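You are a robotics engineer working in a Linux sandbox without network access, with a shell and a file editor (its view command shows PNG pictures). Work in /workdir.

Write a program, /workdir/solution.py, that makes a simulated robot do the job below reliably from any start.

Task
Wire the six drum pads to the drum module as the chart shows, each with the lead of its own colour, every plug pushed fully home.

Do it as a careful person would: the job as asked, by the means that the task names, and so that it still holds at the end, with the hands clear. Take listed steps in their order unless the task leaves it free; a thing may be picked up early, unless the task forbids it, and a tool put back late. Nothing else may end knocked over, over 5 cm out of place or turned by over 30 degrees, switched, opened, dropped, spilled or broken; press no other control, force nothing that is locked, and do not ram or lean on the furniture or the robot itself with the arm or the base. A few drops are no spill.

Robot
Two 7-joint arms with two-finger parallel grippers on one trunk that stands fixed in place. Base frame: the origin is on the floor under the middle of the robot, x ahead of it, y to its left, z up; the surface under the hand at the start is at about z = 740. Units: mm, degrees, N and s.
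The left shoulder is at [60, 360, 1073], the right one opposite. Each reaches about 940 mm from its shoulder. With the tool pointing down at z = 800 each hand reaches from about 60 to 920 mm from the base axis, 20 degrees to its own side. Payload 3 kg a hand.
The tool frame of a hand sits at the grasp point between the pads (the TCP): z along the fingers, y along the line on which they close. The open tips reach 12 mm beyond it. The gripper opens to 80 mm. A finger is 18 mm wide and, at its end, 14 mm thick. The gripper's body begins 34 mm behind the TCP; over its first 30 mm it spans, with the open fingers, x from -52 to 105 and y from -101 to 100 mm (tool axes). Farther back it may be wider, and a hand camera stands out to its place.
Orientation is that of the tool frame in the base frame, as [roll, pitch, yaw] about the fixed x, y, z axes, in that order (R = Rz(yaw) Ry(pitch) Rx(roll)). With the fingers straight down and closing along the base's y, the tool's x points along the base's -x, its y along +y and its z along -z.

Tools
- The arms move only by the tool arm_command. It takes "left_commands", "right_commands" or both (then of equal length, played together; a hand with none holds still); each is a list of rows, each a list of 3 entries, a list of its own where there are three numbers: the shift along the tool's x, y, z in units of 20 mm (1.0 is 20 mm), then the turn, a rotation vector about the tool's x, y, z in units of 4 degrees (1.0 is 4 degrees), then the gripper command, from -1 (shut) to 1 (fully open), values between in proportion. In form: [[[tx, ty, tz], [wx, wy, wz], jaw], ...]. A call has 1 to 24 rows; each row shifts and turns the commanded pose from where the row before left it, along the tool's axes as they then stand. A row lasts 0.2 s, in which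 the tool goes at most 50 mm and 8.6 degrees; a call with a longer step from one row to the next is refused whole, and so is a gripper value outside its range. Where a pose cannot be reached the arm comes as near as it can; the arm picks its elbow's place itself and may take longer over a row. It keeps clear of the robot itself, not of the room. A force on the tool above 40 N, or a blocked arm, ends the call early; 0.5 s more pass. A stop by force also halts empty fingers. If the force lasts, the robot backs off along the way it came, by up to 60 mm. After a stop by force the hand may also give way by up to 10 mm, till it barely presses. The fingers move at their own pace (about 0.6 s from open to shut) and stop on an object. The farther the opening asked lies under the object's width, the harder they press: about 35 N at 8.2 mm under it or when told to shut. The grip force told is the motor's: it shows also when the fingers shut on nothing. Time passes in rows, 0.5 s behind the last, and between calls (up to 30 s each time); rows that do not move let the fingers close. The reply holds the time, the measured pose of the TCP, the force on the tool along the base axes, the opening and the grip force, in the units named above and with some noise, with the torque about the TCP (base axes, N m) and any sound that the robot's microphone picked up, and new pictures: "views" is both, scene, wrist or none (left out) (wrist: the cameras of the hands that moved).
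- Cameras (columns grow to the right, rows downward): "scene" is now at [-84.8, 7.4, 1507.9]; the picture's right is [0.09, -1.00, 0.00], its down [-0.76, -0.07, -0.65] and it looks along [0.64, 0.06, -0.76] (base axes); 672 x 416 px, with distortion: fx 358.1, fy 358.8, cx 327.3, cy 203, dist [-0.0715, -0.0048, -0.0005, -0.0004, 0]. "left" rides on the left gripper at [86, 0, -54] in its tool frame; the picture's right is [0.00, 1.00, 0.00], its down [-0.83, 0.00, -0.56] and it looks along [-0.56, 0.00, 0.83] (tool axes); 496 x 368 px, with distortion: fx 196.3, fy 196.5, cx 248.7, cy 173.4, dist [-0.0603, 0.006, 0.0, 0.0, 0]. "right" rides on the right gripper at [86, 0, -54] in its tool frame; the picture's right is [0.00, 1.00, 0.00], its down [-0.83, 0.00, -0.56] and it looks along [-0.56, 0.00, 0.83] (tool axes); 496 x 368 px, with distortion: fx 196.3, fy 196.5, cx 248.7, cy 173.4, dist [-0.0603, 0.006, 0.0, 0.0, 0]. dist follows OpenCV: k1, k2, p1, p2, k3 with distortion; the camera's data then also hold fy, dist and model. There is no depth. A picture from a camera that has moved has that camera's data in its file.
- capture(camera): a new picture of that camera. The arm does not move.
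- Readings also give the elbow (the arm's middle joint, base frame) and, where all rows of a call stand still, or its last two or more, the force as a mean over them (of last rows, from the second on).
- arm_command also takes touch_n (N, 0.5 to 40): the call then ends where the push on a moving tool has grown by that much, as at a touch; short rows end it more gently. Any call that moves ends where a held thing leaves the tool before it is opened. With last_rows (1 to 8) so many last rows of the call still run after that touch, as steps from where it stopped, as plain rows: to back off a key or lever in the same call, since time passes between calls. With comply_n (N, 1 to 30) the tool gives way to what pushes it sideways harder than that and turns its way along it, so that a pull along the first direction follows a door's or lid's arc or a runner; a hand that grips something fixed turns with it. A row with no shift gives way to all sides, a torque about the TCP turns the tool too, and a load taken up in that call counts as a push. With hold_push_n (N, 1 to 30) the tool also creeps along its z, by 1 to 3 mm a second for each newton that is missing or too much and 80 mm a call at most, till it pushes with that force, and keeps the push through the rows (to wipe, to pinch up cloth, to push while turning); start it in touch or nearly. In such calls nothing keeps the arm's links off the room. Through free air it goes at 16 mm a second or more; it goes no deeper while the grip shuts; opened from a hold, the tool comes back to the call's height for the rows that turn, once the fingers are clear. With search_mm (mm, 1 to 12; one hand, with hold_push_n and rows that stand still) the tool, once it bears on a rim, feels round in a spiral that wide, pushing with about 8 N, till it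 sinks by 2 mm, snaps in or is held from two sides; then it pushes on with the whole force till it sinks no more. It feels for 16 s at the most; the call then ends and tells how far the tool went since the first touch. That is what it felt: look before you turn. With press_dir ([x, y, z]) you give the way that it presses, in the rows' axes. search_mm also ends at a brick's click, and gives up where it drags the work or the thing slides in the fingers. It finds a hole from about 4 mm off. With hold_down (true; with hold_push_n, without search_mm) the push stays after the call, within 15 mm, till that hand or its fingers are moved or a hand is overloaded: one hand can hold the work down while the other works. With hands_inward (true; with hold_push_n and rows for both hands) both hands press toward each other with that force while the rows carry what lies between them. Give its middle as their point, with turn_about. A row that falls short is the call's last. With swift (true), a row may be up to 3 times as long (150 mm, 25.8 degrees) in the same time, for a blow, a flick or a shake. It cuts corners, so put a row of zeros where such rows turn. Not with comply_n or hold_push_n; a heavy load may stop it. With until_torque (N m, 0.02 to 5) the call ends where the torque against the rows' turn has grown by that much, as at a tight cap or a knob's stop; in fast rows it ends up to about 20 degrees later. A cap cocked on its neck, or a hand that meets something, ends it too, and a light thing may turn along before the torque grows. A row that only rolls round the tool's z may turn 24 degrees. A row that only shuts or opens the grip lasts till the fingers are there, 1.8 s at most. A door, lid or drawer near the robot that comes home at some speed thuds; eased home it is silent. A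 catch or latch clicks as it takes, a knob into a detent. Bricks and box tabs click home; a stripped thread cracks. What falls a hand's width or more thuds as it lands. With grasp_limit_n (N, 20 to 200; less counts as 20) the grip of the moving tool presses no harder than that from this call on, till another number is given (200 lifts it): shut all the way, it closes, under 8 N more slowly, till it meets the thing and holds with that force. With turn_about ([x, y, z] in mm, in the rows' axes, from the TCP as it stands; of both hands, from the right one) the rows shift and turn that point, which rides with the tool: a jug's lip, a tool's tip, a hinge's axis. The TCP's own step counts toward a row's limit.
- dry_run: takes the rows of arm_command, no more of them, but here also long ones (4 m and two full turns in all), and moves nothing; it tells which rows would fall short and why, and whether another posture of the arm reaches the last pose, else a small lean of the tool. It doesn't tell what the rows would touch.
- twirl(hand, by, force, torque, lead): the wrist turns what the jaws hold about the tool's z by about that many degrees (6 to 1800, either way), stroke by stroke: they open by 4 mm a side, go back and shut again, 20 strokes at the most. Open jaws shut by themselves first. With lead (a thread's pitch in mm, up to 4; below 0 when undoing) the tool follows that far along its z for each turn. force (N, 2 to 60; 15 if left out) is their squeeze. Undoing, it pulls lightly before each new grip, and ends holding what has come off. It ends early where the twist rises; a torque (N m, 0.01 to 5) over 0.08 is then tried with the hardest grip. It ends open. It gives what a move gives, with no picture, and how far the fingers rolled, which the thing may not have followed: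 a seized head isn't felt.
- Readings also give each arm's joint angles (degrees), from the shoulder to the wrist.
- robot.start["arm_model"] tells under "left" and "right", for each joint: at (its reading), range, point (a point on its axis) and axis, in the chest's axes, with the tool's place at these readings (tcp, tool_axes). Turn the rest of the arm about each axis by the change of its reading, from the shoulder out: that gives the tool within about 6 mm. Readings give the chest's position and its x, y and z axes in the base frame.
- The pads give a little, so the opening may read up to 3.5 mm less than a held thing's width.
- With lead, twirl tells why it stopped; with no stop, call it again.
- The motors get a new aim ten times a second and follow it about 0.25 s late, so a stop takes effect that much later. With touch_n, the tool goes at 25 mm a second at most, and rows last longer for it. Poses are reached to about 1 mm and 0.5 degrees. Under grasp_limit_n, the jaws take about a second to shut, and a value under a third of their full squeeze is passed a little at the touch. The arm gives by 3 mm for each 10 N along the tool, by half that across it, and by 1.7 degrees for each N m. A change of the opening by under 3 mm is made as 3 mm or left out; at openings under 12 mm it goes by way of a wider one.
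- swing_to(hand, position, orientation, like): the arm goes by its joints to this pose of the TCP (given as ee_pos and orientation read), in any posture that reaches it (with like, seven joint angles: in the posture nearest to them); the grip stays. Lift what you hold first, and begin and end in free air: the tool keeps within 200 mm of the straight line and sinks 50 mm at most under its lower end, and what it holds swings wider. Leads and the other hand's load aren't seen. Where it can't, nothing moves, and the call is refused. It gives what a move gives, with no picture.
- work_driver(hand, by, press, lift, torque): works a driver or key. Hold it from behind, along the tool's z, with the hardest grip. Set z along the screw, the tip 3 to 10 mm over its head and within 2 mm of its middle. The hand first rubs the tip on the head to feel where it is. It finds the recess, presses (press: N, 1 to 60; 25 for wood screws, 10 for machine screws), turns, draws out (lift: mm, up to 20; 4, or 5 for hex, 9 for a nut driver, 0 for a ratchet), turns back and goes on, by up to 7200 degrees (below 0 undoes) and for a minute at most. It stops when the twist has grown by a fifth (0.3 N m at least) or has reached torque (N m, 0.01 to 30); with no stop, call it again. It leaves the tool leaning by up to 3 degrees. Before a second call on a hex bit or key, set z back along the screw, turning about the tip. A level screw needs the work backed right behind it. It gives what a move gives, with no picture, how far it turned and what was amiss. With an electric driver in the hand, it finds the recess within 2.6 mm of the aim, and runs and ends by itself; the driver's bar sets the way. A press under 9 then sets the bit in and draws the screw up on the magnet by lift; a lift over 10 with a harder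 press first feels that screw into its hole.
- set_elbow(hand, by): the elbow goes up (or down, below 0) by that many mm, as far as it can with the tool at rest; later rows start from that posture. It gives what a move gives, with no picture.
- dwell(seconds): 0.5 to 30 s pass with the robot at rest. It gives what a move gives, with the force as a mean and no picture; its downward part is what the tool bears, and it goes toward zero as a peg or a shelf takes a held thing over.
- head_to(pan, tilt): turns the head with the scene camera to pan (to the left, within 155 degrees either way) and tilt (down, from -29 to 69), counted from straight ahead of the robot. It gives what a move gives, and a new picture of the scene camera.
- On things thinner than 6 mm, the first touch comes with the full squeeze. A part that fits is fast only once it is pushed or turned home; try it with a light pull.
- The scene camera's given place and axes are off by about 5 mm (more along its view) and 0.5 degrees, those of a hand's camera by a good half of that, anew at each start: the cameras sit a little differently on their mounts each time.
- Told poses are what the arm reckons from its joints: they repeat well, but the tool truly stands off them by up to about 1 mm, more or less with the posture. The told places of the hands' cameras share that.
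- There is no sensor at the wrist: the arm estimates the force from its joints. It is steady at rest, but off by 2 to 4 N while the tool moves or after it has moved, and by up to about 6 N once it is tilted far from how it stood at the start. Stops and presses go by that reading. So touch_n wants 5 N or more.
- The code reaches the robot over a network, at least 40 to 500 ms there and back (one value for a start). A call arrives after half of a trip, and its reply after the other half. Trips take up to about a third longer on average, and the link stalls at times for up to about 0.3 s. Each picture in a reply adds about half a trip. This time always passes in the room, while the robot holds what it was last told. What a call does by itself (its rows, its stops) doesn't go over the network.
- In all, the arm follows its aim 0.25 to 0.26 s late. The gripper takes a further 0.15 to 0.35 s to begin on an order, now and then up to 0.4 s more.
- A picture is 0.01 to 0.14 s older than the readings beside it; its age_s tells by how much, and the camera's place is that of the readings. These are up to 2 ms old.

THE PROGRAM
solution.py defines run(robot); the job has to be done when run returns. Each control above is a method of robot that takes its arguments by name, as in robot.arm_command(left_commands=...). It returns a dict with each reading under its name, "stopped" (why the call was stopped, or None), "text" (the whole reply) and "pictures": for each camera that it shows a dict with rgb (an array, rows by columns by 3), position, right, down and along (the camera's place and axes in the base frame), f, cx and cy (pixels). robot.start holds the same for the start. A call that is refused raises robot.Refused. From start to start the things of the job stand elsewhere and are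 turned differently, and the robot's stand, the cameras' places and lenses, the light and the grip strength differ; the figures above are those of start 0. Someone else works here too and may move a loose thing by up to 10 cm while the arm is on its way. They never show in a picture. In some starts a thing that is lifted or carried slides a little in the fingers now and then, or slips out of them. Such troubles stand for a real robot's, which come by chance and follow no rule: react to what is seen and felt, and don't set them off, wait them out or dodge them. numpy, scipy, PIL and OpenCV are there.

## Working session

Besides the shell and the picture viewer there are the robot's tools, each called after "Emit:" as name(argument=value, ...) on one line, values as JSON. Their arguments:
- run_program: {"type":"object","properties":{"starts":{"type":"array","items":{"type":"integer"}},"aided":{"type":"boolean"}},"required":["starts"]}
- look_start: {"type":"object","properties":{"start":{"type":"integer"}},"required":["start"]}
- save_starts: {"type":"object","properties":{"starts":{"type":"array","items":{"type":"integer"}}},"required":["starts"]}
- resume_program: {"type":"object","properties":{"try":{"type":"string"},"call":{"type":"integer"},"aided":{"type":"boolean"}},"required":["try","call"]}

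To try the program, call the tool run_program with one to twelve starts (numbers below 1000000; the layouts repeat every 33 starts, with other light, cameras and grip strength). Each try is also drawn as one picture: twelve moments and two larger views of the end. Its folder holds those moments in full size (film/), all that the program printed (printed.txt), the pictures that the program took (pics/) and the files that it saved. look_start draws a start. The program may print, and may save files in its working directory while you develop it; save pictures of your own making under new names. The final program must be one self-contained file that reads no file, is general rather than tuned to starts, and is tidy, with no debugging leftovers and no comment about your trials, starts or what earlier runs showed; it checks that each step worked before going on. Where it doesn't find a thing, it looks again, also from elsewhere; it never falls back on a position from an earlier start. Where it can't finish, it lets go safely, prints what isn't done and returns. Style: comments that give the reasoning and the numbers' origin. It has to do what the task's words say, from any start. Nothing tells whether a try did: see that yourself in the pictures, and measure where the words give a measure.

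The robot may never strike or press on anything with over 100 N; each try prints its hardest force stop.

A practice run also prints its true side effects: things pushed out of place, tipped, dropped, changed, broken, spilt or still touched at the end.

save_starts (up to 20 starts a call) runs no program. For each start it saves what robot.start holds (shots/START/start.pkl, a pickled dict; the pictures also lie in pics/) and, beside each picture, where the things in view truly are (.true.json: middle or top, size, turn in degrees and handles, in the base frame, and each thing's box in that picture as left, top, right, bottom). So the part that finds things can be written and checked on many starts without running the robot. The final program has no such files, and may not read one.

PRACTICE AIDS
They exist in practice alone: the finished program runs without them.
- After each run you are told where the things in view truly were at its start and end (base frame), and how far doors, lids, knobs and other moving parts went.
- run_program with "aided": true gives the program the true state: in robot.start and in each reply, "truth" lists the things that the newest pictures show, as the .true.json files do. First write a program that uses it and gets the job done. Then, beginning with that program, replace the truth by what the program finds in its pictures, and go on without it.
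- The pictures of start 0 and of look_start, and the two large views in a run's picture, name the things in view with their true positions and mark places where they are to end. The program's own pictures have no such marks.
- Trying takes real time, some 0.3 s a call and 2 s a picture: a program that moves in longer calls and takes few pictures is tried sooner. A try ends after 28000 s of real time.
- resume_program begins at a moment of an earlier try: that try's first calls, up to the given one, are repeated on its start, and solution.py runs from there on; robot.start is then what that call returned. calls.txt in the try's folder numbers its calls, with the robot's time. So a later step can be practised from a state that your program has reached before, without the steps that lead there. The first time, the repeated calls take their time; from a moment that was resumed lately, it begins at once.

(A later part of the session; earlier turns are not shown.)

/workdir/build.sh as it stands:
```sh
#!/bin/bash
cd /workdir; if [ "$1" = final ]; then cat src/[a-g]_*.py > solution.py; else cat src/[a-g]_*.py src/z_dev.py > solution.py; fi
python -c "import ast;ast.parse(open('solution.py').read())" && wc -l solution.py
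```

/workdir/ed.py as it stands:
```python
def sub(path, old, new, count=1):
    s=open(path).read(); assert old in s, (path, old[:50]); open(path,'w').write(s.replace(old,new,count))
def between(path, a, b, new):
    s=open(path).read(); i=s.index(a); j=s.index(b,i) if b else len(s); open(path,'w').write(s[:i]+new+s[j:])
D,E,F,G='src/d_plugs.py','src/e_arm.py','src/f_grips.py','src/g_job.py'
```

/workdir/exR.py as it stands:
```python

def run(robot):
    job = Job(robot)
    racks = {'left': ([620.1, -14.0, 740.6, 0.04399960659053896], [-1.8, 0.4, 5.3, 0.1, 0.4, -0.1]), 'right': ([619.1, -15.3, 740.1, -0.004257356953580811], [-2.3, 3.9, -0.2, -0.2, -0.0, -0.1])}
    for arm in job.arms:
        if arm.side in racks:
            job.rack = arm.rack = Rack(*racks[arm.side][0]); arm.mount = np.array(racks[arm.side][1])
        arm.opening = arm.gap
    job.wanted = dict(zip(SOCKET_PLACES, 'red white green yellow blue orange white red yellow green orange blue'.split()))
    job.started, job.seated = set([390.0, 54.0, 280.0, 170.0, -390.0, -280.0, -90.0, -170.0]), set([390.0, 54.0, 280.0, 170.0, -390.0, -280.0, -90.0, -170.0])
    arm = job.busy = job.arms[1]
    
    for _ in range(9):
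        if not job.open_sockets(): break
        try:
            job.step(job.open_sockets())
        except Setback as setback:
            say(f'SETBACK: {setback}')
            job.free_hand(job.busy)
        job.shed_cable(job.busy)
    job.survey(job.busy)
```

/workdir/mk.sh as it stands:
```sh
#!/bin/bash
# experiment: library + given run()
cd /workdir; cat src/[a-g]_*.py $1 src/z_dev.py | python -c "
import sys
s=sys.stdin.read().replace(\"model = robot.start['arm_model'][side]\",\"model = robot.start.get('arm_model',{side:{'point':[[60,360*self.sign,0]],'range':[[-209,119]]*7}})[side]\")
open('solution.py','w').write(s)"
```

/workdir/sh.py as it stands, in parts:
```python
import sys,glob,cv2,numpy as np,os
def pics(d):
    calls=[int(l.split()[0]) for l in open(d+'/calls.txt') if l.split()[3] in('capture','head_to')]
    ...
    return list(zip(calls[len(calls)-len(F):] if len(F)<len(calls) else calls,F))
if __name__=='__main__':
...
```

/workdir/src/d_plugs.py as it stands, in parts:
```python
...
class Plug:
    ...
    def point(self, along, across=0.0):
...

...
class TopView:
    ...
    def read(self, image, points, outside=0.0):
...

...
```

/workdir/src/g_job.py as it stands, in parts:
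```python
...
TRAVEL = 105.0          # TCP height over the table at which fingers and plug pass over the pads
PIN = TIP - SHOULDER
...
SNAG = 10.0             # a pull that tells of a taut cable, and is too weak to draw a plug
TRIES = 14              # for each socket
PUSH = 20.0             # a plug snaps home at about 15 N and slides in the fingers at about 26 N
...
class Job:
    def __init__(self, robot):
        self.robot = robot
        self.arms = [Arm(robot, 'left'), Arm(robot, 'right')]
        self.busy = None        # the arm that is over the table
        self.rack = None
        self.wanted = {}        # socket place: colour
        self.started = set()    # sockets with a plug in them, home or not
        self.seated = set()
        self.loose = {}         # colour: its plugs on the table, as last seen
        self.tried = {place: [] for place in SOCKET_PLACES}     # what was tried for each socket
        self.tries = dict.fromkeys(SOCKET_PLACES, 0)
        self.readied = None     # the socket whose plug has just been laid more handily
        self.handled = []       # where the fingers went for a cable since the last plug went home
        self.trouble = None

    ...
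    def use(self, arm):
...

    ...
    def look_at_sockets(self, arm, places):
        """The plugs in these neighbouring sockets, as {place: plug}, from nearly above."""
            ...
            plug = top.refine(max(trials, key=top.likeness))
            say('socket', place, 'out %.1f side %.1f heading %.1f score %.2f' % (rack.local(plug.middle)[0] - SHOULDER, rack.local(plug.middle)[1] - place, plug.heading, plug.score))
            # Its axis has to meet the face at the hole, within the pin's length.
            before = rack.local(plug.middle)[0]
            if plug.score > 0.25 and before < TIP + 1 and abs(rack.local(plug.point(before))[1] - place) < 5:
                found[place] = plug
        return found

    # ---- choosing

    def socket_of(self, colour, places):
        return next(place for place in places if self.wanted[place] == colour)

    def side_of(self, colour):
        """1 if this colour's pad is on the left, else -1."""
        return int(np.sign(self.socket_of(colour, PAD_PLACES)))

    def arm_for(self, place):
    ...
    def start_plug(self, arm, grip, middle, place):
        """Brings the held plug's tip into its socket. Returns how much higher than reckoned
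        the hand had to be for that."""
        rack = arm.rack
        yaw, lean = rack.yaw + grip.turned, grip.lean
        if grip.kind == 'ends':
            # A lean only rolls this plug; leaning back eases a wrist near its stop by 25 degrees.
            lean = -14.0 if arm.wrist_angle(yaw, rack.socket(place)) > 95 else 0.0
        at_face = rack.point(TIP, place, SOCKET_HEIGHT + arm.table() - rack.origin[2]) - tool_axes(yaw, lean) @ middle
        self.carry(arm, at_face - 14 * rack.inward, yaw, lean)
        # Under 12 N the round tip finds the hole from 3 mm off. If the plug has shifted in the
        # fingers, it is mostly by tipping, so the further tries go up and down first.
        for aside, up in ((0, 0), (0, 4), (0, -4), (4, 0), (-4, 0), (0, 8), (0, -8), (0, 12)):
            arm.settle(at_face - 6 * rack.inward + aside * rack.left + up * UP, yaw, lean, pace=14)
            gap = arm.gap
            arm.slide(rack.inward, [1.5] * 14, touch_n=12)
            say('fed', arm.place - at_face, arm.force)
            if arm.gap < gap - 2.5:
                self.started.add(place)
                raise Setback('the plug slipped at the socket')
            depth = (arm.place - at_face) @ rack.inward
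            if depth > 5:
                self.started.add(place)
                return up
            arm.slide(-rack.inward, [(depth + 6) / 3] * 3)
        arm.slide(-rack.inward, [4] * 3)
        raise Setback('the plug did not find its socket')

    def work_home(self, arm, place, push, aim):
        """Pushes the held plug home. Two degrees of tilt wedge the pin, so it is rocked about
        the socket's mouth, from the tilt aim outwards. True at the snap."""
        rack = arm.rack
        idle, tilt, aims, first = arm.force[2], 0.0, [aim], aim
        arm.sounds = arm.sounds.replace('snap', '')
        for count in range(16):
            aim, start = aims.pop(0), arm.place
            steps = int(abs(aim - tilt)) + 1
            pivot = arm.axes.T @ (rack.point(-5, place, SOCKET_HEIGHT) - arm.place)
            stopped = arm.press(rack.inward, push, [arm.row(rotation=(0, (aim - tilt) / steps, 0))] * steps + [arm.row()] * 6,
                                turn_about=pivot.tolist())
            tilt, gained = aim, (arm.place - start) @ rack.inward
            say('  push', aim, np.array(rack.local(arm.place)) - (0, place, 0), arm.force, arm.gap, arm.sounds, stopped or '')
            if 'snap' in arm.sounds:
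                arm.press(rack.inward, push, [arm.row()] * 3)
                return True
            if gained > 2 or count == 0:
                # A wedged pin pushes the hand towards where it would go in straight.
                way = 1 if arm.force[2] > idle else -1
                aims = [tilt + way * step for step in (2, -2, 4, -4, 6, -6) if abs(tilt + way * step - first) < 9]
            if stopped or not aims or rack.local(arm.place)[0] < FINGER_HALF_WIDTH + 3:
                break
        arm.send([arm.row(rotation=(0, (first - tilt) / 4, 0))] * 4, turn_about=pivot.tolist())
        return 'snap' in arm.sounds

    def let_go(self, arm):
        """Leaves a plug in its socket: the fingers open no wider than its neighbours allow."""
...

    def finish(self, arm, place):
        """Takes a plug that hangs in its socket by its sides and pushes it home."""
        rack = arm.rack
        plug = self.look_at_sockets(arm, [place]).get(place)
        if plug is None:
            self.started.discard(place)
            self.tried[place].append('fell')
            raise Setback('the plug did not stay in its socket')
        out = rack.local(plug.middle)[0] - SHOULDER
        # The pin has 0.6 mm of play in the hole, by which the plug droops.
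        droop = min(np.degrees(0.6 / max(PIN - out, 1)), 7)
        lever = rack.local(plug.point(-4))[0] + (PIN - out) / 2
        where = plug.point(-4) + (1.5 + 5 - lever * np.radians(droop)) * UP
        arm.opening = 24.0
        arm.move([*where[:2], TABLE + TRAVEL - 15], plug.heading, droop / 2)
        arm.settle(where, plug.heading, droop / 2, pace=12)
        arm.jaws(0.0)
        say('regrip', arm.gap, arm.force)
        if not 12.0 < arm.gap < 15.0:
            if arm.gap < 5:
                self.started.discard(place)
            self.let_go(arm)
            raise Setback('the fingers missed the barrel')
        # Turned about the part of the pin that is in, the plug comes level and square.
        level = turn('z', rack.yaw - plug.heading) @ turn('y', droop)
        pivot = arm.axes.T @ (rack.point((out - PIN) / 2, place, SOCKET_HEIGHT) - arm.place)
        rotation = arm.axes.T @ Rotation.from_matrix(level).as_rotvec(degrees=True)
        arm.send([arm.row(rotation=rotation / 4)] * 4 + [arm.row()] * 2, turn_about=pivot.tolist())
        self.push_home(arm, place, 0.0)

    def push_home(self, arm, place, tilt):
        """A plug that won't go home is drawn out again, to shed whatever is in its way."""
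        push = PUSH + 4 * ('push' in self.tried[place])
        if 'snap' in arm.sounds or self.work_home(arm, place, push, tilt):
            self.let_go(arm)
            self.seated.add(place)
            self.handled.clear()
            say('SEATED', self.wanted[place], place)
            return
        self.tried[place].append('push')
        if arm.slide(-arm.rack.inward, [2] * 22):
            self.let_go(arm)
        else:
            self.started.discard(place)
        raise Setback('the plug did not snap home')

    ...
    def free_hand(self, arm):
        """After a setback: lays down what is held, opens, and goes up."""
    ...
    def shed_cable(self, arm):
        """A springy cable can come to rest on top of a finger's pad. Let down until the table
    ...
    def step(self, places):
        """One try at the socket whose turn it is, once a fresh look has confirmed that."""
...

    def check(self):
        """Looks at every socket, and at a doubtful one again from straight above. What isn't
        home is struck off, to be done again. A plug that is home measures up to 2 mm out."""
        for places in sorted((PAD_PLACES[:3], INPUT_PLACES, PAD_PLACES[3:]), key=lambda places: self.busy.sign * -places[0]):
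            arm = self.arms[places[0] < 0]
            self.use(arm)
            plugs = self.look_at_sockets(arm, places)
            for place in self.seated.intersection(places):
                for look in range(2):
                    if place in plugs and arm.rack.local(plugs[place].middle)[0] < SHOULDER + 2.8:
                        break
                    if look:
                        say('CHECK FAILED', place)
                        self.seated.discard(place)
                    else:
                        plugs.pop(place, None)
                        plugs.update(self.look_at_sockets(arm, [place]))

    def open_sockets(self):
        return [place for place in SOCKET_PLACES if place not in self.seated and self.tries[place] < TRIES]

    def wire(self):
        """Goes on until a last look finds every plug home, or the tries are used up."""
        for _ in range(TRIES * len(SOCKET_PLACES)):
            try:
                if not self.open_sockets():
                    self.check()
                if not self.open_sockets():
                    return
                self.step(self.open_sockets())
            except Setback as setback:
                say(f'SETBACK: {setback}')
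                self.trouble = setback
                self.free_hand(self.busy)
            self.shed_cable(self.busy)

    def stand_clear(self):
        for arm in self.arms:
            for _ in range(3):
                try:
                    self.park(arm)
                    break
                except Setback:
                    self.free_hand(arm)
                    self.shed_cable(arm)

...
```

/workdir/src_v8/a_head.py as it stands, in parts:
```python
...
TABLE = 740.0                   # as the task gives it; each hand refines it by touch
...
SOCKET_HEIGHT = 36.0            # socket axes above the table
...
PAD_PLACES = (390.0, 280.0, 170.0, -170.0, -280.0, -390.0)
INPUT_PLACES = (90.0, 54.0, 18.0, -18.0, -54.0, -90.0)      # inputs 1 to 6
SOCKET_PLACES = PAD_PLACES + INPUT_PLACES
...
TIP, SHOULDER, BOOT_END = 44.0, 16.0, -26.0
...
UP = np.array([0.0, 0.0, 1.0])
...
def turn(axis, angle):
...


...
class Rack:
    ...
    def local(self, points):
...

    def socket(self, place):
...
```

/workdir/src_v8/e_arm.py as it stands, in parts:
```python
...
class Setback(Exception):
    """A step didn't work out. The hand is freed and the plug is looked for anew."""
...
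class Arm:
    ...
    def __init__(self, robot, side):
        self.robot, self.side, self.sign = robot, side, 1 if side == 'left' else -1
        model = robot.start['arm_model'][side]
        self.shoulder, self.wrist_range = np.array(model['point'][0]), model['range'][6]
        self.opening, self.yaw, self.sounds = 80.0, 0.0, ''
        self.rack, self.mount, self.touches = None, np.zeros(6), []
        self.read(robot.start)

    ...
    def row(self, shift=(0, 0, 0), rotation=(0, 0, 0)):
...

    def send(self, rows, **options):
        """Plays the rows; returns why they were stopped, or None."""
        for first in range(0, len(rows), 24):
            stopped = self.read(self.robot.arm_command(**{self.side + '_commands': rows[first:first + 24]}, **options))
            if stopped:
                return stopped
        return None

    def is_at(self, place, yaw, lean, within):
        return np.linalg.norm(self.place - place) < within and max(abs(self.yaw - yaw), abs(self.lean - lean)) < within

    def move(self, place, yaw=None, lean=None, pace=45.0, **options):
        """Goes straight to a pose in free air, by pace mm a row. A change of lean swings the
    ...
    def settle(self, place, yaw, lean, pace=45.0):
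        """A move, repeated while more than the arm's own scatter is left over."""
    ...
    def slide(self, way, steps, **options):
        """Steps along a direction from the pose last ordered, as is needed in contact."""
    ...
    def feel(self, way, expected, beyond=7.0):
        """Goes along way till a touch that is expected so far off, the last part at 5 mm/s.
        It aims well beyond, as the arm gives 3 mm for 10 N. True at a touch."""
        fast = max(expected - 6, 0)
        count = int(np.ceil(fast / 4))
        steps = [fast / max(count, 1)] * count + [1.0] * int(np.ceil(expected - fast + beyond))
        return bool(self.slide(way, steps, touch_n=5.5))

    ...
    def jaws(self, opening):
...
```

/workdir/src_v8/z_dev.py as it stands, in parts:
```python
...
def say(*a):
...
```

```bash
cd /workdir && sed -n '/c234 /,$p' runs/029_start165/log.txt | grep -v -E "touch|gap" | cut -c1-130 | head -90; awk '$1>=234 && $1<=239' runs/029_start165/calls.log | cut -c1-260
```

```text
  406 c234   push 0.0 [29.2 -0.5 39.8] [-15.9   0.2   1.9] 12.9  
  409 c235   push 2.0 [18.8 -0.5 39.5] [-15.5  -1.3   0.9] 13.0 snap 
  414 c239 SEATED blue -90.0
  417 c242 turn -170.0
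  417 c242 yellow -170.0 [(array([ 260., -139.]), 92, 0.61), (array([ 216., -131.]), 93, 0.54)] 5.3
  423 c244 pluck cost 14.8 cover 0 score 0.67 cable 1.4
  423 c244 DRAG [ 261. -136.] 94 at 48 94 cost 1.4
  432 c249   spot [242. -30.] 94
  446 c251   trail [ 246. -104.  171.] [ 6.2 -2.9 -3.7] 2.8
  459 c257 turn -170.0
  459 c257 yellow -170.0 [(array([262., -37.]), 121, 0.66), (array([ 208., -107.]), 110, 0.51)] 1.2
  466 c259 close [262.2 -36.4] 121 0.8 sides turned 0.0 lean 0.0 tips 0.6 -4.0 0.0 cost 0.4
  492 c273 fed [13.5 -0.3 -0.2] [-3.8 -0.2 -1.9]
  494 c274   push -0.0 [22.6 -0.5 42.5] [-10.2  -1.3   0.6] 13.2  
  497 c275   push 2.0 [19.2 -0.4 42.8] [-21.7  -5.7   3.2] 13.3 snap 
  503 c279 SEATED yellow -170.0
  505 c282 turn -54.0
  505 c282 orange -54.0 [(array([ 164., -143.]), 78, 0.47)] 8.6
  511 c284 close [ 164. -141.] 76 0.53 sides turned 0.0 lean 0.0 tips 4.8 0.0 2.5 cost 8.5
  530 c294 fed [14.  -0.2 -1.7] [-3.6  0.4 -3.6]
  532 c295   push -0.0 [27.6 -0.2 45.1] [-19.6  -2.7   1.3] 13.0  
  535 c296   push 2.0 [17.  -0.3 46. ] [-21.8  -6.1   3.4] 13.0 snap 
  541 c300 SEATED orange -54.0
  543 c303 turn 18.0
  543 c303 yellow 18.0 [(array([159.,  57.]), 94, 0.6)] 2.0
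  549 c305 close [158.4  57.9] 92 0.78 sides turned 0.0 lean 0.0 tips 0.6 -4.0 0.0 cost 0.3
  574 c318 fed [13.9 -0.5 -0.5] [-3.   1.5 -3.2]
  576 c319   push -0.0 [19.9 -0.5 40.9] [-10.9  -1.   -0.4] 12.9 snap 
  583 c323 SEATED yellow 18.0
  589 c326 swung [-24.3, -25.7, 0.4, 148.1, 0.2, 57.5, -24.1] [0.4 0.2 0.3]
  592 c328 swung [10.6, 4.7, 3.5, 127.3, 4.8, 67.6, 11.6] [-0.3 -0.4  0.5]
  592 c329 turn -18.0
  592 c329 green -18.0 [(array([127., 155.]), -116, 0.32)] 25.3
  599 c331 pluck cost 25.4 cover 86 score 0.50 cable 7.5
  599 c331 DRAG [128. 153.] -117 at 248 -21 cost 7.5
  611 c337   spot [162. 150.] -92
  623 c338   trail [183. 369. 264.] [ 2.4 -5.2 -2.6] 2.9
  639 c344 turn -18.0
  639 c344 green -18.0 [(array([158., 307.]), -177, 0.69)] 29.5
  644 c346 pluck cost 33.7 cover 30 score 0.76 cable 2.2
  644 c346 DRAG [159. 306.] -176 at 64 9 cost 2.2
  658 c353   spot [217. 358.] 134
  682 c357   trail [155. 293.  41.] [-1.4 -2.5  1.9] 2.7
  693 c363 swung [16.1, 4.7, -2.3, 127.3, 5.4, 67.5, 11.0] [0.1 0.4 0.4]
  693 c364 turn -18.0
  693 c364 green -18.0 [(array([228., 342.]), 125, 0.8)] 3.3
  698 c366 close [225.1 339.6] 125 0.9 ends turned -90.0 lean 0.0 tips 10.7 0.0 0.0 cost 4.0
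  722 c378 fed [10.6 -0.1 -0.4] [-2.4 -0.6  1.3]
  731 c385 socket -18.0 out 0.0 side -0.0 heading 0.2 score 0.00
  731 c385 SETBACK: the plug did not stay in its socket
  734 c388 turn 90.0
  734 c388 white 90.0 [(array([206.,  70.]), -91, 0.6)] 0.3
  739 c390 close [205.5  68.9] -90 0.69 sides turned 0.0 lean 0.0 tips 0.6 -4.0 0.0 cost 0.3
  764 c403 fed [13.4  0.3  0.4] [-4.7  0.1  1.6]
  766 c404   push -0.0 [21.5  0.4 41.8] [-9.7 -0.9  2.2] 13.0  
  768 c405   push 2.0 [18.   0.3 42.1] [-20.2   0.    3.5] 13.0 snap 
  774 c409 SEATED white 90.0
  776 c412 turn -18.0
  781 c414 swung [-0.7, 2.7, -5.5, 129.9, -2.1, 67.1, -5.2] [0.1 0.3 0.2]
  787 c417 swung [22.6, 13.3, 6.3, 116.1, 8.6, 68.5, 24.5] [-0.3 -0.7 -0.1]
  787 c418 green -18.0 [(array([46.,  6.]), 5, 0.71)] 27.1
  791 c420 pluck cost 48.4 cover 40 score 0.83 cable 0.6
  791 c420 DRAG [48.  7.] 6 at 64 -74 cost 0.6
  805 c427   spot [170.  16.] 31
  825 c431   trail [247. -31.  43.] [-0.3 -1.3  0.6] 3.5
  834 c437 turn -18.0
  834 c437 green -18.0 [(array([185., -27.]), -3, 0.66)] 4.1
  838 c439 close [183.6 -26.8] -3 0.85 sides turned 0.0 lean 0.0 tips 0.6 -4.0 0.0 cost 0.0
  860 c451 fed [13.7  0.3 -0.3] [-4.3 -1.9  0.3]
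  862 c452   push -0.0 [23.3  0.1 41.3] [-9.5 -0.5  1.8] 13.2  
  864 c453   push 2.0 [19.   0.2 42. ] [-18.5   2.4   4.1] 13.2 snap 
  870 c457 SEATED green -18.0
  873 c460 socket 390.0 out 0.7 side -0.9 heading -4.0 score 0.66
  873 c460 socket 280.0 out -0.2 side -0.8 heading -0.4 score 1.00
  873 c460 socket 170.0 out 1.3 side 0.2 heading 1.4 score 0.62
  875 c462 socket 90.0 out -0.2 side 1.8 heading 0.8 score 0.94
  875 c462 socket 54.0 out 1.7 side 0.0 heading -1.0 score 0.71
  875 c462 socket 18.0 out 1.3 side -0.4 heading 0.2 score 0.71
  875 c462 socket -18.0 out 1.1 side -1.5 heading -1.6 score 0.79
  875 c462 socket -54.0 out 1.1 side -1.5 heading -1.6 score 0.79
  875 c462 socket -90.0 out 2.3 side -1.3 heading 0.8 score 0.76
  882 c465 socket -170.0 out 1.8 side -1.1 heading -4.3 score 0.68
  882 c465 socket -280.0 out 1.0 side 0.1 heading -1.3 score 0.88
  882 c465 socket -390.0 out 1.5 side 1.2 heading 2.9 score 0.67
  887 c467 DONE 12
234 arm_command {'hold_push_n': 20.0, 'press_dir': [-0.9993866257219444, -0.0028386879006686468, -0.0349043575948498], 'turn_about': [-44.726734568962335, 0.45214556452100224, 3.6555337432256607]} right 7 [591.1, -5.3, 779.6] [-180.0, -2.3, -179.8] [-15.9, 0.2
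235 arm_command {'hold_push_n': 20.0, 'press_dir': [-0.9991836161071159, -0.004644919754943099, -0.04013135960290361], 'turn_about': [-34.29789765370137, 0.3170349975000292, 2.4389819332033396]} right 9 [601.5, -5.3, 779.3] [-179.7, -4.5, -179.9] [-15.5, -1.3,
236 arm_command {'hold_push_n': 20.0, 'press_dir': [-0.9969131428341914, -0.0033103706559563786, -0.07844250818641577]} right 3 [601.5, -5.3, 779.3] [-179.7, -4.5, -179.8] [-21.2, -1.4, 2.1] 13.0 [27.0, 43.3, 6.4, 99.6, -3.4, 41.4, 34.3] 410.0 None None
237 arm_command {} right 1 [601.4, -5.4, 779.3] [-179.6, -4.4, -179.8] [-0.7, 1.7, -1.0] 23.0 [27.0, 43.2, 6.3, 99.8, -3.5, 41.1, 34.3] 411.7 None None
238 arm_command {} right 5 [608.9, -6.2, 814.1] [180.0, -4.2, 179.8] [0.1, 1.4, -0.5] 23.0 [26.4, 39.9, 6.6, 99.7, -2.9, 44.2, 34.0] 413.4 None None
239 arm_command {} right 2 [608.2, -6.1, 845.3] [180.0, -4.2, 179.9] [0.5, 1.7, -0.1] 23.0 [26.2, 36.4, 6.9, 100.3, -2.6, 47.0, 33.9] 414.5 None None
```

```bash
cd /workdir && python - <<'EOF'
import glob,re,numpy as np
rows=[]
for d in sorted(glob.glob('runs/02[2479]_*')):
    L=open(d+'/log.txt').read().splitlines()
    # last 12 socket lines
    seated=set(); last=None
    for l in L:
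        w=l.split()
        if len(w)<4: continue
        if w[2]=='SEATED': seated.add(w[4])
        if w[2]=='socket' and w[3] in seated: rows.append((float(w[5]),d[5:],w[3],w[11]))
o=np.array([r[0] for r in rows]); print(len(o),np.percentile(o,[0,1,5,25,50,75,95,99,100]))
for r in sorted(rows)[-12:]: print(r)
for p in (390,280,170,90,54,18,-18,-54,-90,-170,-280,-390):
    x=np.array([r[0] for r in rows if float(r[2])==p and r[0]<4]); print(p,len(x),x.mean().round(2),x.std().round(2),x.max())
EOF
```

```text
574 [-4.4   -1.     0.     0.9    1.1    1.375  1.9    2.     2.3  ]
(1.9, '029_start162', '-18.0', '0.85')
(1.9, '029_start164', '-90.0', '0.71')
(1.9, '029_start164', '54.0', '0.68')
(2.0, '022_start31', '-170.0', '0.66')
(2.0, '024_start114', '-170.0', '0.65')
(2.0, '029_start133', '-170.0', '0.68')
(2.0, '029_start157', '-170.0', '0.67')
(2.1, '024_start111', '-54.0', '0.83')
(2.1, '027_start121', '-90.0', '0.75')
(2.1, '029_start155', '-54.0', '0.80')
(2.1, '029_start155', '-90.0', '0.74')
(2.3, '029_start165', '-90.0', '0.76')
390 48 1.09 0.34 1.8
280 48 -0.04 0.45 1.1
170 51 1.13 0.43 1.9
90 48 -0.16 0.68 0.9
54 48 1.31 0.42 1.9
18 46 1.33 0.4 1.9
-18 45 1.18 0.34 1.9
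-54 48 1.23 0.35 2.1
-90 48 1.32 0.37 2.3
-170 48 1.49 0.3 2.0
-280 48 0.87 0.39 1.9
-390 48 1.2 0.42 1.9
```

```bash
cd /workdir && grep -h "passed its limit" runs/029_start{165,154,144}/calls.log | cut -c1-200; cat > p10.py <<'EOF'
from ed import *
sub(E, """        self.opening, self.yaw, self.sounds = 80.0, 0.0, ''
""", """        self.opening, self.yaw, self.sounds = 80.0, 0.0, ''
        self.jolted = False     # whether a move has met with a force that wasn't sought
""")
between(E, "    def send(self", "    def is_at(", '''    def send(self, rows, seeking=False, **options):
        """Plays the rows; returns why they were stopped, or None."""
        for first in range(0, len(rows), 24):
            stopped = self.read(self.robot.arm_command(**{self.side + '_commands': rows[first:first + 24]}, **options))
            if stopped:
                self.jolted |= not seeking
                return stopped
        return None

''')
sub(E, "self.slide(way, steps, touch_n=5.5))", "self.slide(way, steps, seeking=True, touch_n=5.5))")
sub(G, "[1.5] * 14, touch_n=12)", "[1.5] * 14, seeking=True, touch_n=12)")
sub(G, """        self.seated = set()
""", """        self.seated = set()
        self.tugged = set()     # seated plugs whose lead may have been pulled since
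""")
between(G, "    def finish(self", "    def push_home(", '''    def regrip(self, arm, place, plug):
        """Takes a plug in its socket by its sides, and sets it level and square."""
        rack = arm.rack
        out = rack.local(plug.middle)[0] - SHOULDER
        # The pin has 0.6 mm of play in the hole, by which the plug droops.
        droop = min(np.degrees(0.6 / max(PIN - out, 1)), 7)
        lever = rack.local(plug.point(-4))[0] + (PIN - out) / 2
        where = plug.point(-4) + (1.5 + 5 - lever * np.radians(droop)) * UP
        arm.opening = 24.0
        arm.move([*where[:2], TABLE + TRAVEL - 15], plug.heading, droop / 2)
        arm.settle(where, plug.heading, droop / 2, pace=12)
        arm.jaws(0.0)
        say('regrip', arm.gap, arm.force)
        if not 12.0 < arm.gap < 15.0:
            self.let_go(arm)
            raise Setback('the fingers missed the barrel')
        # The turn is made about the part of the pin that is in.
        level = turn('z', rack.yaw - plug.heading) @ turn('y', droop)
        pivot = arm.axes.T @ (rack.point((out - PIN) / 2, place, SOCKET_HEIGHT) - arm.place)
        rotation = arm.axes.T @ Rotation.from_matrix(level).as_rotvec(degrees=True)
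        arm.send([arm.row(rotation=rotation / 4)] * 4 + [arm.row()] * 2, turn_about=pivot.tolist())

    def finish(self, arm, place):
        """Pushes home a plug that hangs in its socket."""
        plug = self.look_at_sockets(arm, [place]).get(place)
        if plug is None:
            self.started.discard(place)
            self.tried[place].append('fell')
            raise Setback('the plug did not stay in its socket')
        self.regrip(arm, place, plug)
        self.push_home(arm, place, 0.0)

''')
EOF
cp -r src src_tmp; python p10.py; python res.py 029_start165 465 0 "arm=job.arms[1]; p=job.look_at_sockets(arm,[-90.0])[-90.0]; job.look_at_sockets(arm,[-54.0]); job.look_at_sockets(arm,[-280.0]); job.look_at_sockets(arm,[-90.0]); job.regrip(arm,-90.0,p); say(arm.rack.local(arm.place)); say(job.work_home(arm,-90.0,20,0.0)); job.let_go(arm); job.look_at_sockets(arm,[-90.0]); job.look_at_sockets(arm,INPUT_PLACES)"
```

```text
60 arm_command {'touch_n': 5.5} left 17 [375.4, 147.8, 752.8] [180.0, -0.1, 90.2] [0.5, -2.2, 1.9] 23.0 [26.8, 21.0, 2.9, 155.6, -18.4, 3.6, -41.9] 108.4 stopped in row 13 (left hand): the force on th
91 arm_command {'touch_n': 5.5} left 17 [367.0, 64.4, 752.4] [180.0, 0.0, 97.2] [1.0, -1.7, -0.1] 23.2 [31.5, 24.5, 7.9, 147.4, -21.4, 8.9, -22.9] 158.4 stopped in row 13 (left hand): the force on the
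306 arm_command {'touch_n': 5.5} left 17 [465.4, 262.7, 752.4] [180.0, -0.3, 55.4] [-1.5, 1.5, 2.1] 23.0 [8.7, 23.4, 2.6, 149.7, -10.9, 6.9, -102.8] 527.7 stopped in row 14 (left hand): the force on t
```

Emit:
resume_program(try="runs/029_start165", call=465)

```text
start 165: the program ran to its end; ended at 934 s after 30 calls; force stops 1, the hardest at 40 N; side effects: none; picture: runs/030_start165/film.png
truly, at the start (base frame, mm): red lead middle [564.0, 294.0, 743.0]; red plug middle [537.0, 114.0, 747.0], turned 158.0 degrees; red plug middle [579.0, 113.0, 747.0], turned 171.0 degrees; white lead middle [395.0, 316.0, 743.0]; white plug middle [374.0, 136.0, 747.0], turned 7.0 degrees; white plug middle [416.0, 136.0, 747.0], turned 175.0 degrees; green lead middle [501.0, 415.0, 743.0]; green plug middle [452.0, 250.0, 747.0], turned -24.0 degrees; green plug middle [489.0, 231.0, 747.0], turned 151.0 degrees; yellow lead middle [406.0, -218.0, 744.0]; yellow plug middle [358.0, -43.0, 747.0], turned 174.0 degrees; yellow plug middle [404.0, -36.0, 747.0], turned 14.0 degrees; blue lead middle [525.0, -239.0, 743.0]; blue plug middle [545.0, -58.0, 747.0], turned -6.0 degrees; blue plug middle [586.0, -68.0, 747.0], turned 164.0 degrees; orange lead middle [449.0, -203.0, 743.0]
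truly, at the end (base frame, mm): red lead middle [520.0, 316.0, 762.0]; red plug middle [613.0, 139.0, 776.0], turned -90.0 degrees; red plug middle [613.0, 475.0, 776.0], turned 90.0 degrees; white lead middle [450.0, 270.0, 758.0]; white plug middle [613.0, 365.0, 776.0], turned -104.0 degrees; white plug middle [613.0, 175.0, 776.0], turned -81.0 degrees; green lead middle [503.0, 234.0, 766.0]; green plug middle [613.0, 255.0, 776.0], turned 107.0 degrees; green plug middle [613.0, 67.0, 776.0], turned -90.0 degrees; yellow lead middle [464.0, -9.0, 757.0]; yellow plug middle [613.0, -85.0, 776.0], turned 90.0 degrees; yellow plug middle [613.0, 103.0, 776.0], turned 88.0 degrees; blue lead middle [441.0, -83.0, 758.0]; blue plug middle [613.0, -5.0, 776.0], turned 91.0 degrees; blue plug middle [613.0, -195.0, 776.0], turned 89.0 degrees; orange lead middle [459.0, -124.0, 753.0]
```

```bash
cd /workdir && cut -c1-140 runs/030_start165/log.txt; awk '$1==251' runs/029_start165/calls.log | cut -c1-420
```

```text
  884 c2 socket -90.0 out 2.0 side -0.4 heading -0.1 score 0.96
  886 c4 socket -54.0 out 1.1 side 0.4 heading -0.1 score 0.83
  889 c6 socket -280.0 out 1.0 side 0.0 heading -1.3 score 0.87
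  891 c8 socket -90.0 out 2.0 side -0.4 heading -0.1 score 0.96
  896 c11 regrip 13.0 [-0.6  1.  -0.2]
  898 c12 (np.float64(22.29598465706337), np.float64(-90.12579579771817), array(40.3))
  900 c13   push 0.0 [20.1 -0.1 39.9] [-21.2  -3.6   5.9] 13.0  
  902 c14   push 2.0 [19.8 -0.2 39.9] [-20.2  -2.5   3.4] 13.0  
  906 c15   push -2.0 [20.1 -0.4 38.9] [-20.9  -3.7   4.9] 13.0  
  909 c16   push 4.0 [19.4 -0.2 40. ] [-19.8  -3.    2.8] 13.0  
  912 c17   push -4.0 [19.2 -0.3 38.2] [-18.9  -2.    4.7] 12.9  
  917 c18   push 6.0 [18.2 -0.2 40.1] [-18.1  -0.5  -0.4] 13.0  
  921 c19   push -6.0 [17.7 -0.3 37.7] [-20.4  -2.9   5.2] 13.0  
  922 c20 False
  928 c25 socket -90.0 out 1.0 side -0.4 heading -0.1 score 0.89
  930 c27 socket 90.0 out 0.2 side 2.2 heading 1.7 score 0.92
  930 c27 socket 54.0 out 1.1 side 0.6 heading -0.1 score 0.82
  930 c27 socket 18.0 out 1.1 side 0.4 heading -0.1 score 0.84
  930 c27 socket -18.0 out 1.0 side -0.4 heading -0.1 score 0.88
  930 c27 socket -54.0 out 1.0 side -0.4 heading -0.1 score 0.78
  930 c27 socket -90.0 out 0.9 side 0.0 heading 2.3 score 0.69
  934 c29 swung [22.7, 14.9, 8.0, 114.0, 8.5, 68.8, 26.4] [ 0.3 -0.3  0.1]
251 arm_command {'touch_n': 10.0} right 6 [374.0, -18.3, 910.5] [179.8, -0.1, -86.2] [6.2, -2.9, -3.7] 2.8 [17.4, 1.7, 29.9, 143.9, -1.3, 34.9, -45.5] 445.5 stopped in row 4 (right hand): the force on the tool changed by as much as was asked; the commanded pose now lies on the row's line, as far along as the tool got None
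```

```bash
cd /workdir && cat > p11.py <<'EOF'
from ed import *
between(G, "    def check(self", "    def open_sockets(", '''    def confirm(self, arm, place):
        """Whether a plug in doubt is home, as seen from straight above. A pull on its lead can draw
        it by a millimetre or two, with no second snap to be had; so it is simply pressed again."""
        plug = self.look_at_sockets(arm, [place]).get(place)
        out, presses = self.stands_out(arm, plug), self.tried[place].count('press')
        if out < 6 and presses < 2 and (out > HOME or place in self.tugged):
            say('PRESS', place, '%.1f' % out)
            self.tugged.discard(place)
            self.tried[place].append('press')
            self.regrip(arm, place, plug)
            self.work_home(arm, place, PUSH, 0.0, pushes=3)
            self.let_go(arm)
            self.shed_cable(arm)
            return False
        if out > HOME + 1:
            say('CHECK FAILED', place)
            self.seated.discard(place)
        return place in self.seated

    def check(self):
        """Looks at every socket. True if all the plugs taken to be home needed nothing more."""
        good = True
        for places in sorted((PAD_PLACES[:3], INPUT_PLACES, PAD_PLACES[3:]), key=lambda places: self.busy.sign * -places[0]):
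            arm = self.arms[places[0] < 0]
            self.use(arm)
            plugs = self.look_at_sockets(arm, places)
            for place in places:
                if place in self.seated and (place in self.tugged or self.stands_out(arm, plugs.get(place)) > HOME):
                    good &= self.confirm(arm, place)
        return good

''')
between(G, "    def wire(self", "    def stand_clear(", '''    def wire(self):
        """Goes on until a last look finds every plug home, or the tries are used up."""
        for _ in range(TRIES * len(SOCKET_PLACES)):
            try:
                if self.open_sockets():
                    self.step(self.open_sockets())
                elif self.check():
                    return
            except Setback as setback:
                say(f'SETBACK: {setback}')
                self.trouble = setback
                self.free_hand(self.busy)
            self.shed_cable(self.busy)
            if self.busy.jolted:
                self.busy.jolted = False
                self.tugged |= self.seated

''')
sub(G, "    def work_home(self, arm, place, push, aim):", "    def work_home(self, arm, place, push, aim, pushes=16):")
sub(G, "for count in range(16):", "for count in range(pushes):")
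sub(G, "        out = rack.local(plug.middle)[0] - SHOULDER\n", "        out = self.stands_out(arm, plug)\n")
sub(G, """    # ---- choosing
""", '''    def stands_out(self, arm, plug):
        """The gap between the face and the barrel of a plug seen in its socket."""
        return arm.rack.local(plug.middle)[0] - SHOULDER if plug else np.inf

    # ---- choosing
''')
sub(G, "TRIES = 14 ", "HOME = 1.7              # a plug that is home measures about 1 mm off the face, give or take 0.4\nTRIES = 14 ")
EOF
python p11.py; ./build.sh; for s in 133 162 143; do grep -B9 -A1 SETBACK runs/029_start$s/log.txt | grep -v "turn " | cut -c1-140; echo; done; grep -B6 "c385 SETBACK" runs/029_start165/log.txt | cut -c1-140
```

```text
1491 solution.py
  448 c276 gap 12.9
  457 c281 fed [-2.6 -0.5 -0.1] [-2.7 -0.3 -0.9]
  461 c284 fed [-2.7 -0.2  3.7] [-4.   0.6 -0.7]
  465 c287 fed [-2.5  0.1 -4.4] [-2.5  0.5  0.3]
  470 c291 fed [-2.5  4.5 -0.5] [-3.7  0.6 -0.6]
  475 c295 fed [-2.3 -3.7 -0.6] [-4.   1.4  1. ]
  480 c299 fed [-2.3  0.2  7.6] [-3.3  1.8 -0.4]
  484 c302 fed [-2.4  0.6 -8.8] [-1.8  1.3  1.4]
  490 c307 fed [-2.4  0.6 12.1] [-3.5  0.1 -0.2]
  493 c309 SETBACK: the plug did not find its socket

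  165 c90 SEATED white 280.0
  168 c93 red 54.0 [(array([ 81., 213.]), -86, 0.76)] 3.7
  172 c95 close [ 80.6 212. ] -86 0.9 ends turned 90.0 lean 0.0 tips 10.7 0.0 0.0 cost 3.6
  179 c98 touch True early -0.9 [ 0.8 -0.3  3.7]
  182 c100 gap 30.9
  196 c107 fed [10.3 -0.1 -0.5] [-0.1 -1.7 -0.3]
  205 c114 socket 54.0 out 26.1 side 6.3 heading -8.4 score 0.96
  213 c119 regrip 0.0 [-2.7  1.4  1.8]
  217 c122 SETBACK: the fingers missed the barrel
--
  608 c320 red 54.0 [(array([36., 57.]), -15, 0.82)] 10.1
  612 c322 close [37.6 60.4] -10 0.61 sides turned 0.0 lean 23.0 tips 0.6 -4.0 0.0 cost 4.7
  623 c327 touch True early -1.5 [-0.5  0.9 -0.1]
  626 c329 gap 13.2
  638 c336 fed [ 7.7 -0.9 -0.1] [-1.8 -0.5  0.8]
  640 c337   push -0.0 [33.2 -1.6 44.9] [-10.1   1.2   2. ] 13.9  
  643 c338   push 2.0 [16.1 -0.9 50.1] [-8.9  2.4 12.1] 13.9  
  645 c339   push 4.0 [11.8 -1.2 50.8] [-20.9   4.6  12.7] 13.9  
  652 c341 SETBACK: the plug did not snap home

  295 c155 right rack [619.8  34.9 739.5] -0.015049167096609693 [ 0.5  1.  -8.1 -0.2 -0.1 -0. ] 0.09401618029548331
  298 c157 swung [21.4, 11.0, 4.7, 119.2, 8.5, 68.1, 21.8] [-0.   0.7  0.4]
  298 c158 orange -390.0 [(array([ 166., -118.]), 109, 0.36), (array([ 128., -100.]), 110, 0.34)] 8.2
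  303 c160 close [131.  -99.8] 115 0.6 ends turned -90.0 lean 0.0 tips 10.7 0.0 0.0 cost 4.4
  313 c165 touch True early -0.8 [-2.6 -0.6  1.9]
  316 c167 gap 30.7
  330 c173 fed [ 7.1 -0.8 -0.6] [-1.7 -2.6 -2.8]
  339 c180 socket -390.0 out 39.0 side -6.4 heading -6.0 score 0.07
  339 c180 SETBACK: the plug did not stay in its socket

  693 c364 green -18.0 [(array([228., 342.]), 125, 0.8)] 3.3
  698 c366 close [225.1 339.6] 125 0.9 ends turned -90.0 lean 0.0 tips 10.7 0.0 0.0 cost 4.0
  707 c371 touch True early -0.9 [-0.1 -1.1  1.7]
  709 c373 gap 30.8
  722 c378 fed [10.6 -0.1 -0.4] [-2.4 -0.6  1.3]
  731 c385 socket -18.0 out 0.0 side -0.0 heading 0.2 score 0.00
  731 c385 SETBACK: the plug did not stay in its socket
```

```bash
cd /workdir && grep -B4 "c276 gap" runs/029_start133/log.txt | cut -c1-140; python sh.py '029_start133:262-325' '029_start162:95-125,318-350' 0.6
```

```text
  432 c267 turn -170.0
  432 c267 yellow -170.0 [(array([ 251., -168.]), 45, 0.68), (array([ 291., -126.]), 75, 0.44)] 11.0
  436 c269 close [ 289.8 -125.4] 70 0.75 sides turned 0.0 lean 0.0 tips 0.6 -4.0 0.0 cost 2.6
  446 c274 touch True early -0.8 [-2.1  0.6  1.6]
  448 c276 gap 12.9
15
```

View /workdir/v/a.png

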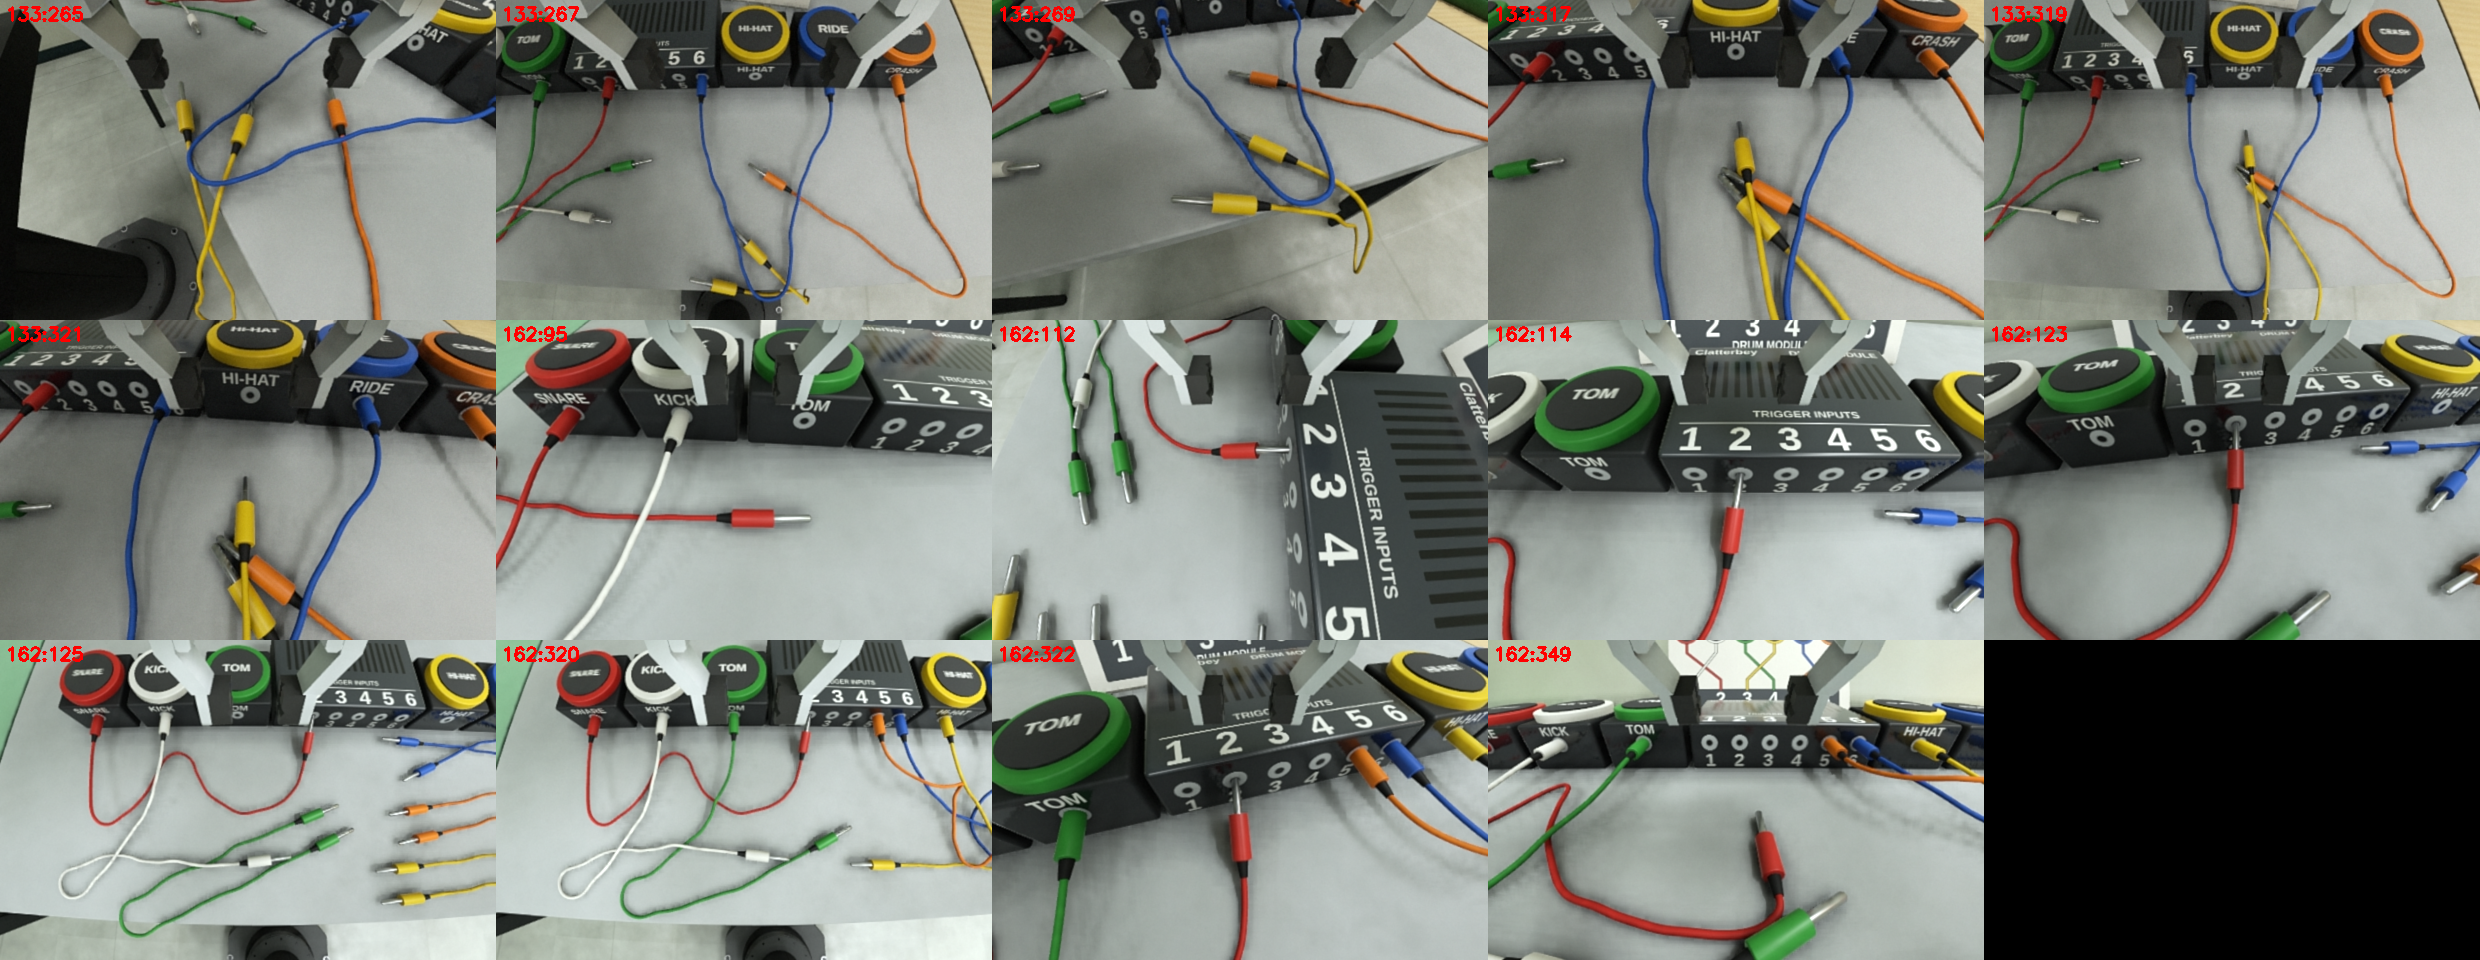

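```bash
cd /workdir && cat > p12.py <<'EOF'
from ed import *
sub(G, """        if not 12.0 < arm.gap < 15.0:
            self.let_go(arm)
""", """        if not 12.0 < arm.gap < 15.0:
            if arm.gap < 5 and place not in self.seated:
                # It hangs by its very tip, with its boot on the table, and is as good as loose.
                self.started.discard(place)
            self.let_go(arm)
""")
EOF
python p12.py; ./build.sh; rm -rf src_v8 src_tmp; cp -r src src_v8
```

```text
1494 solution.py
```

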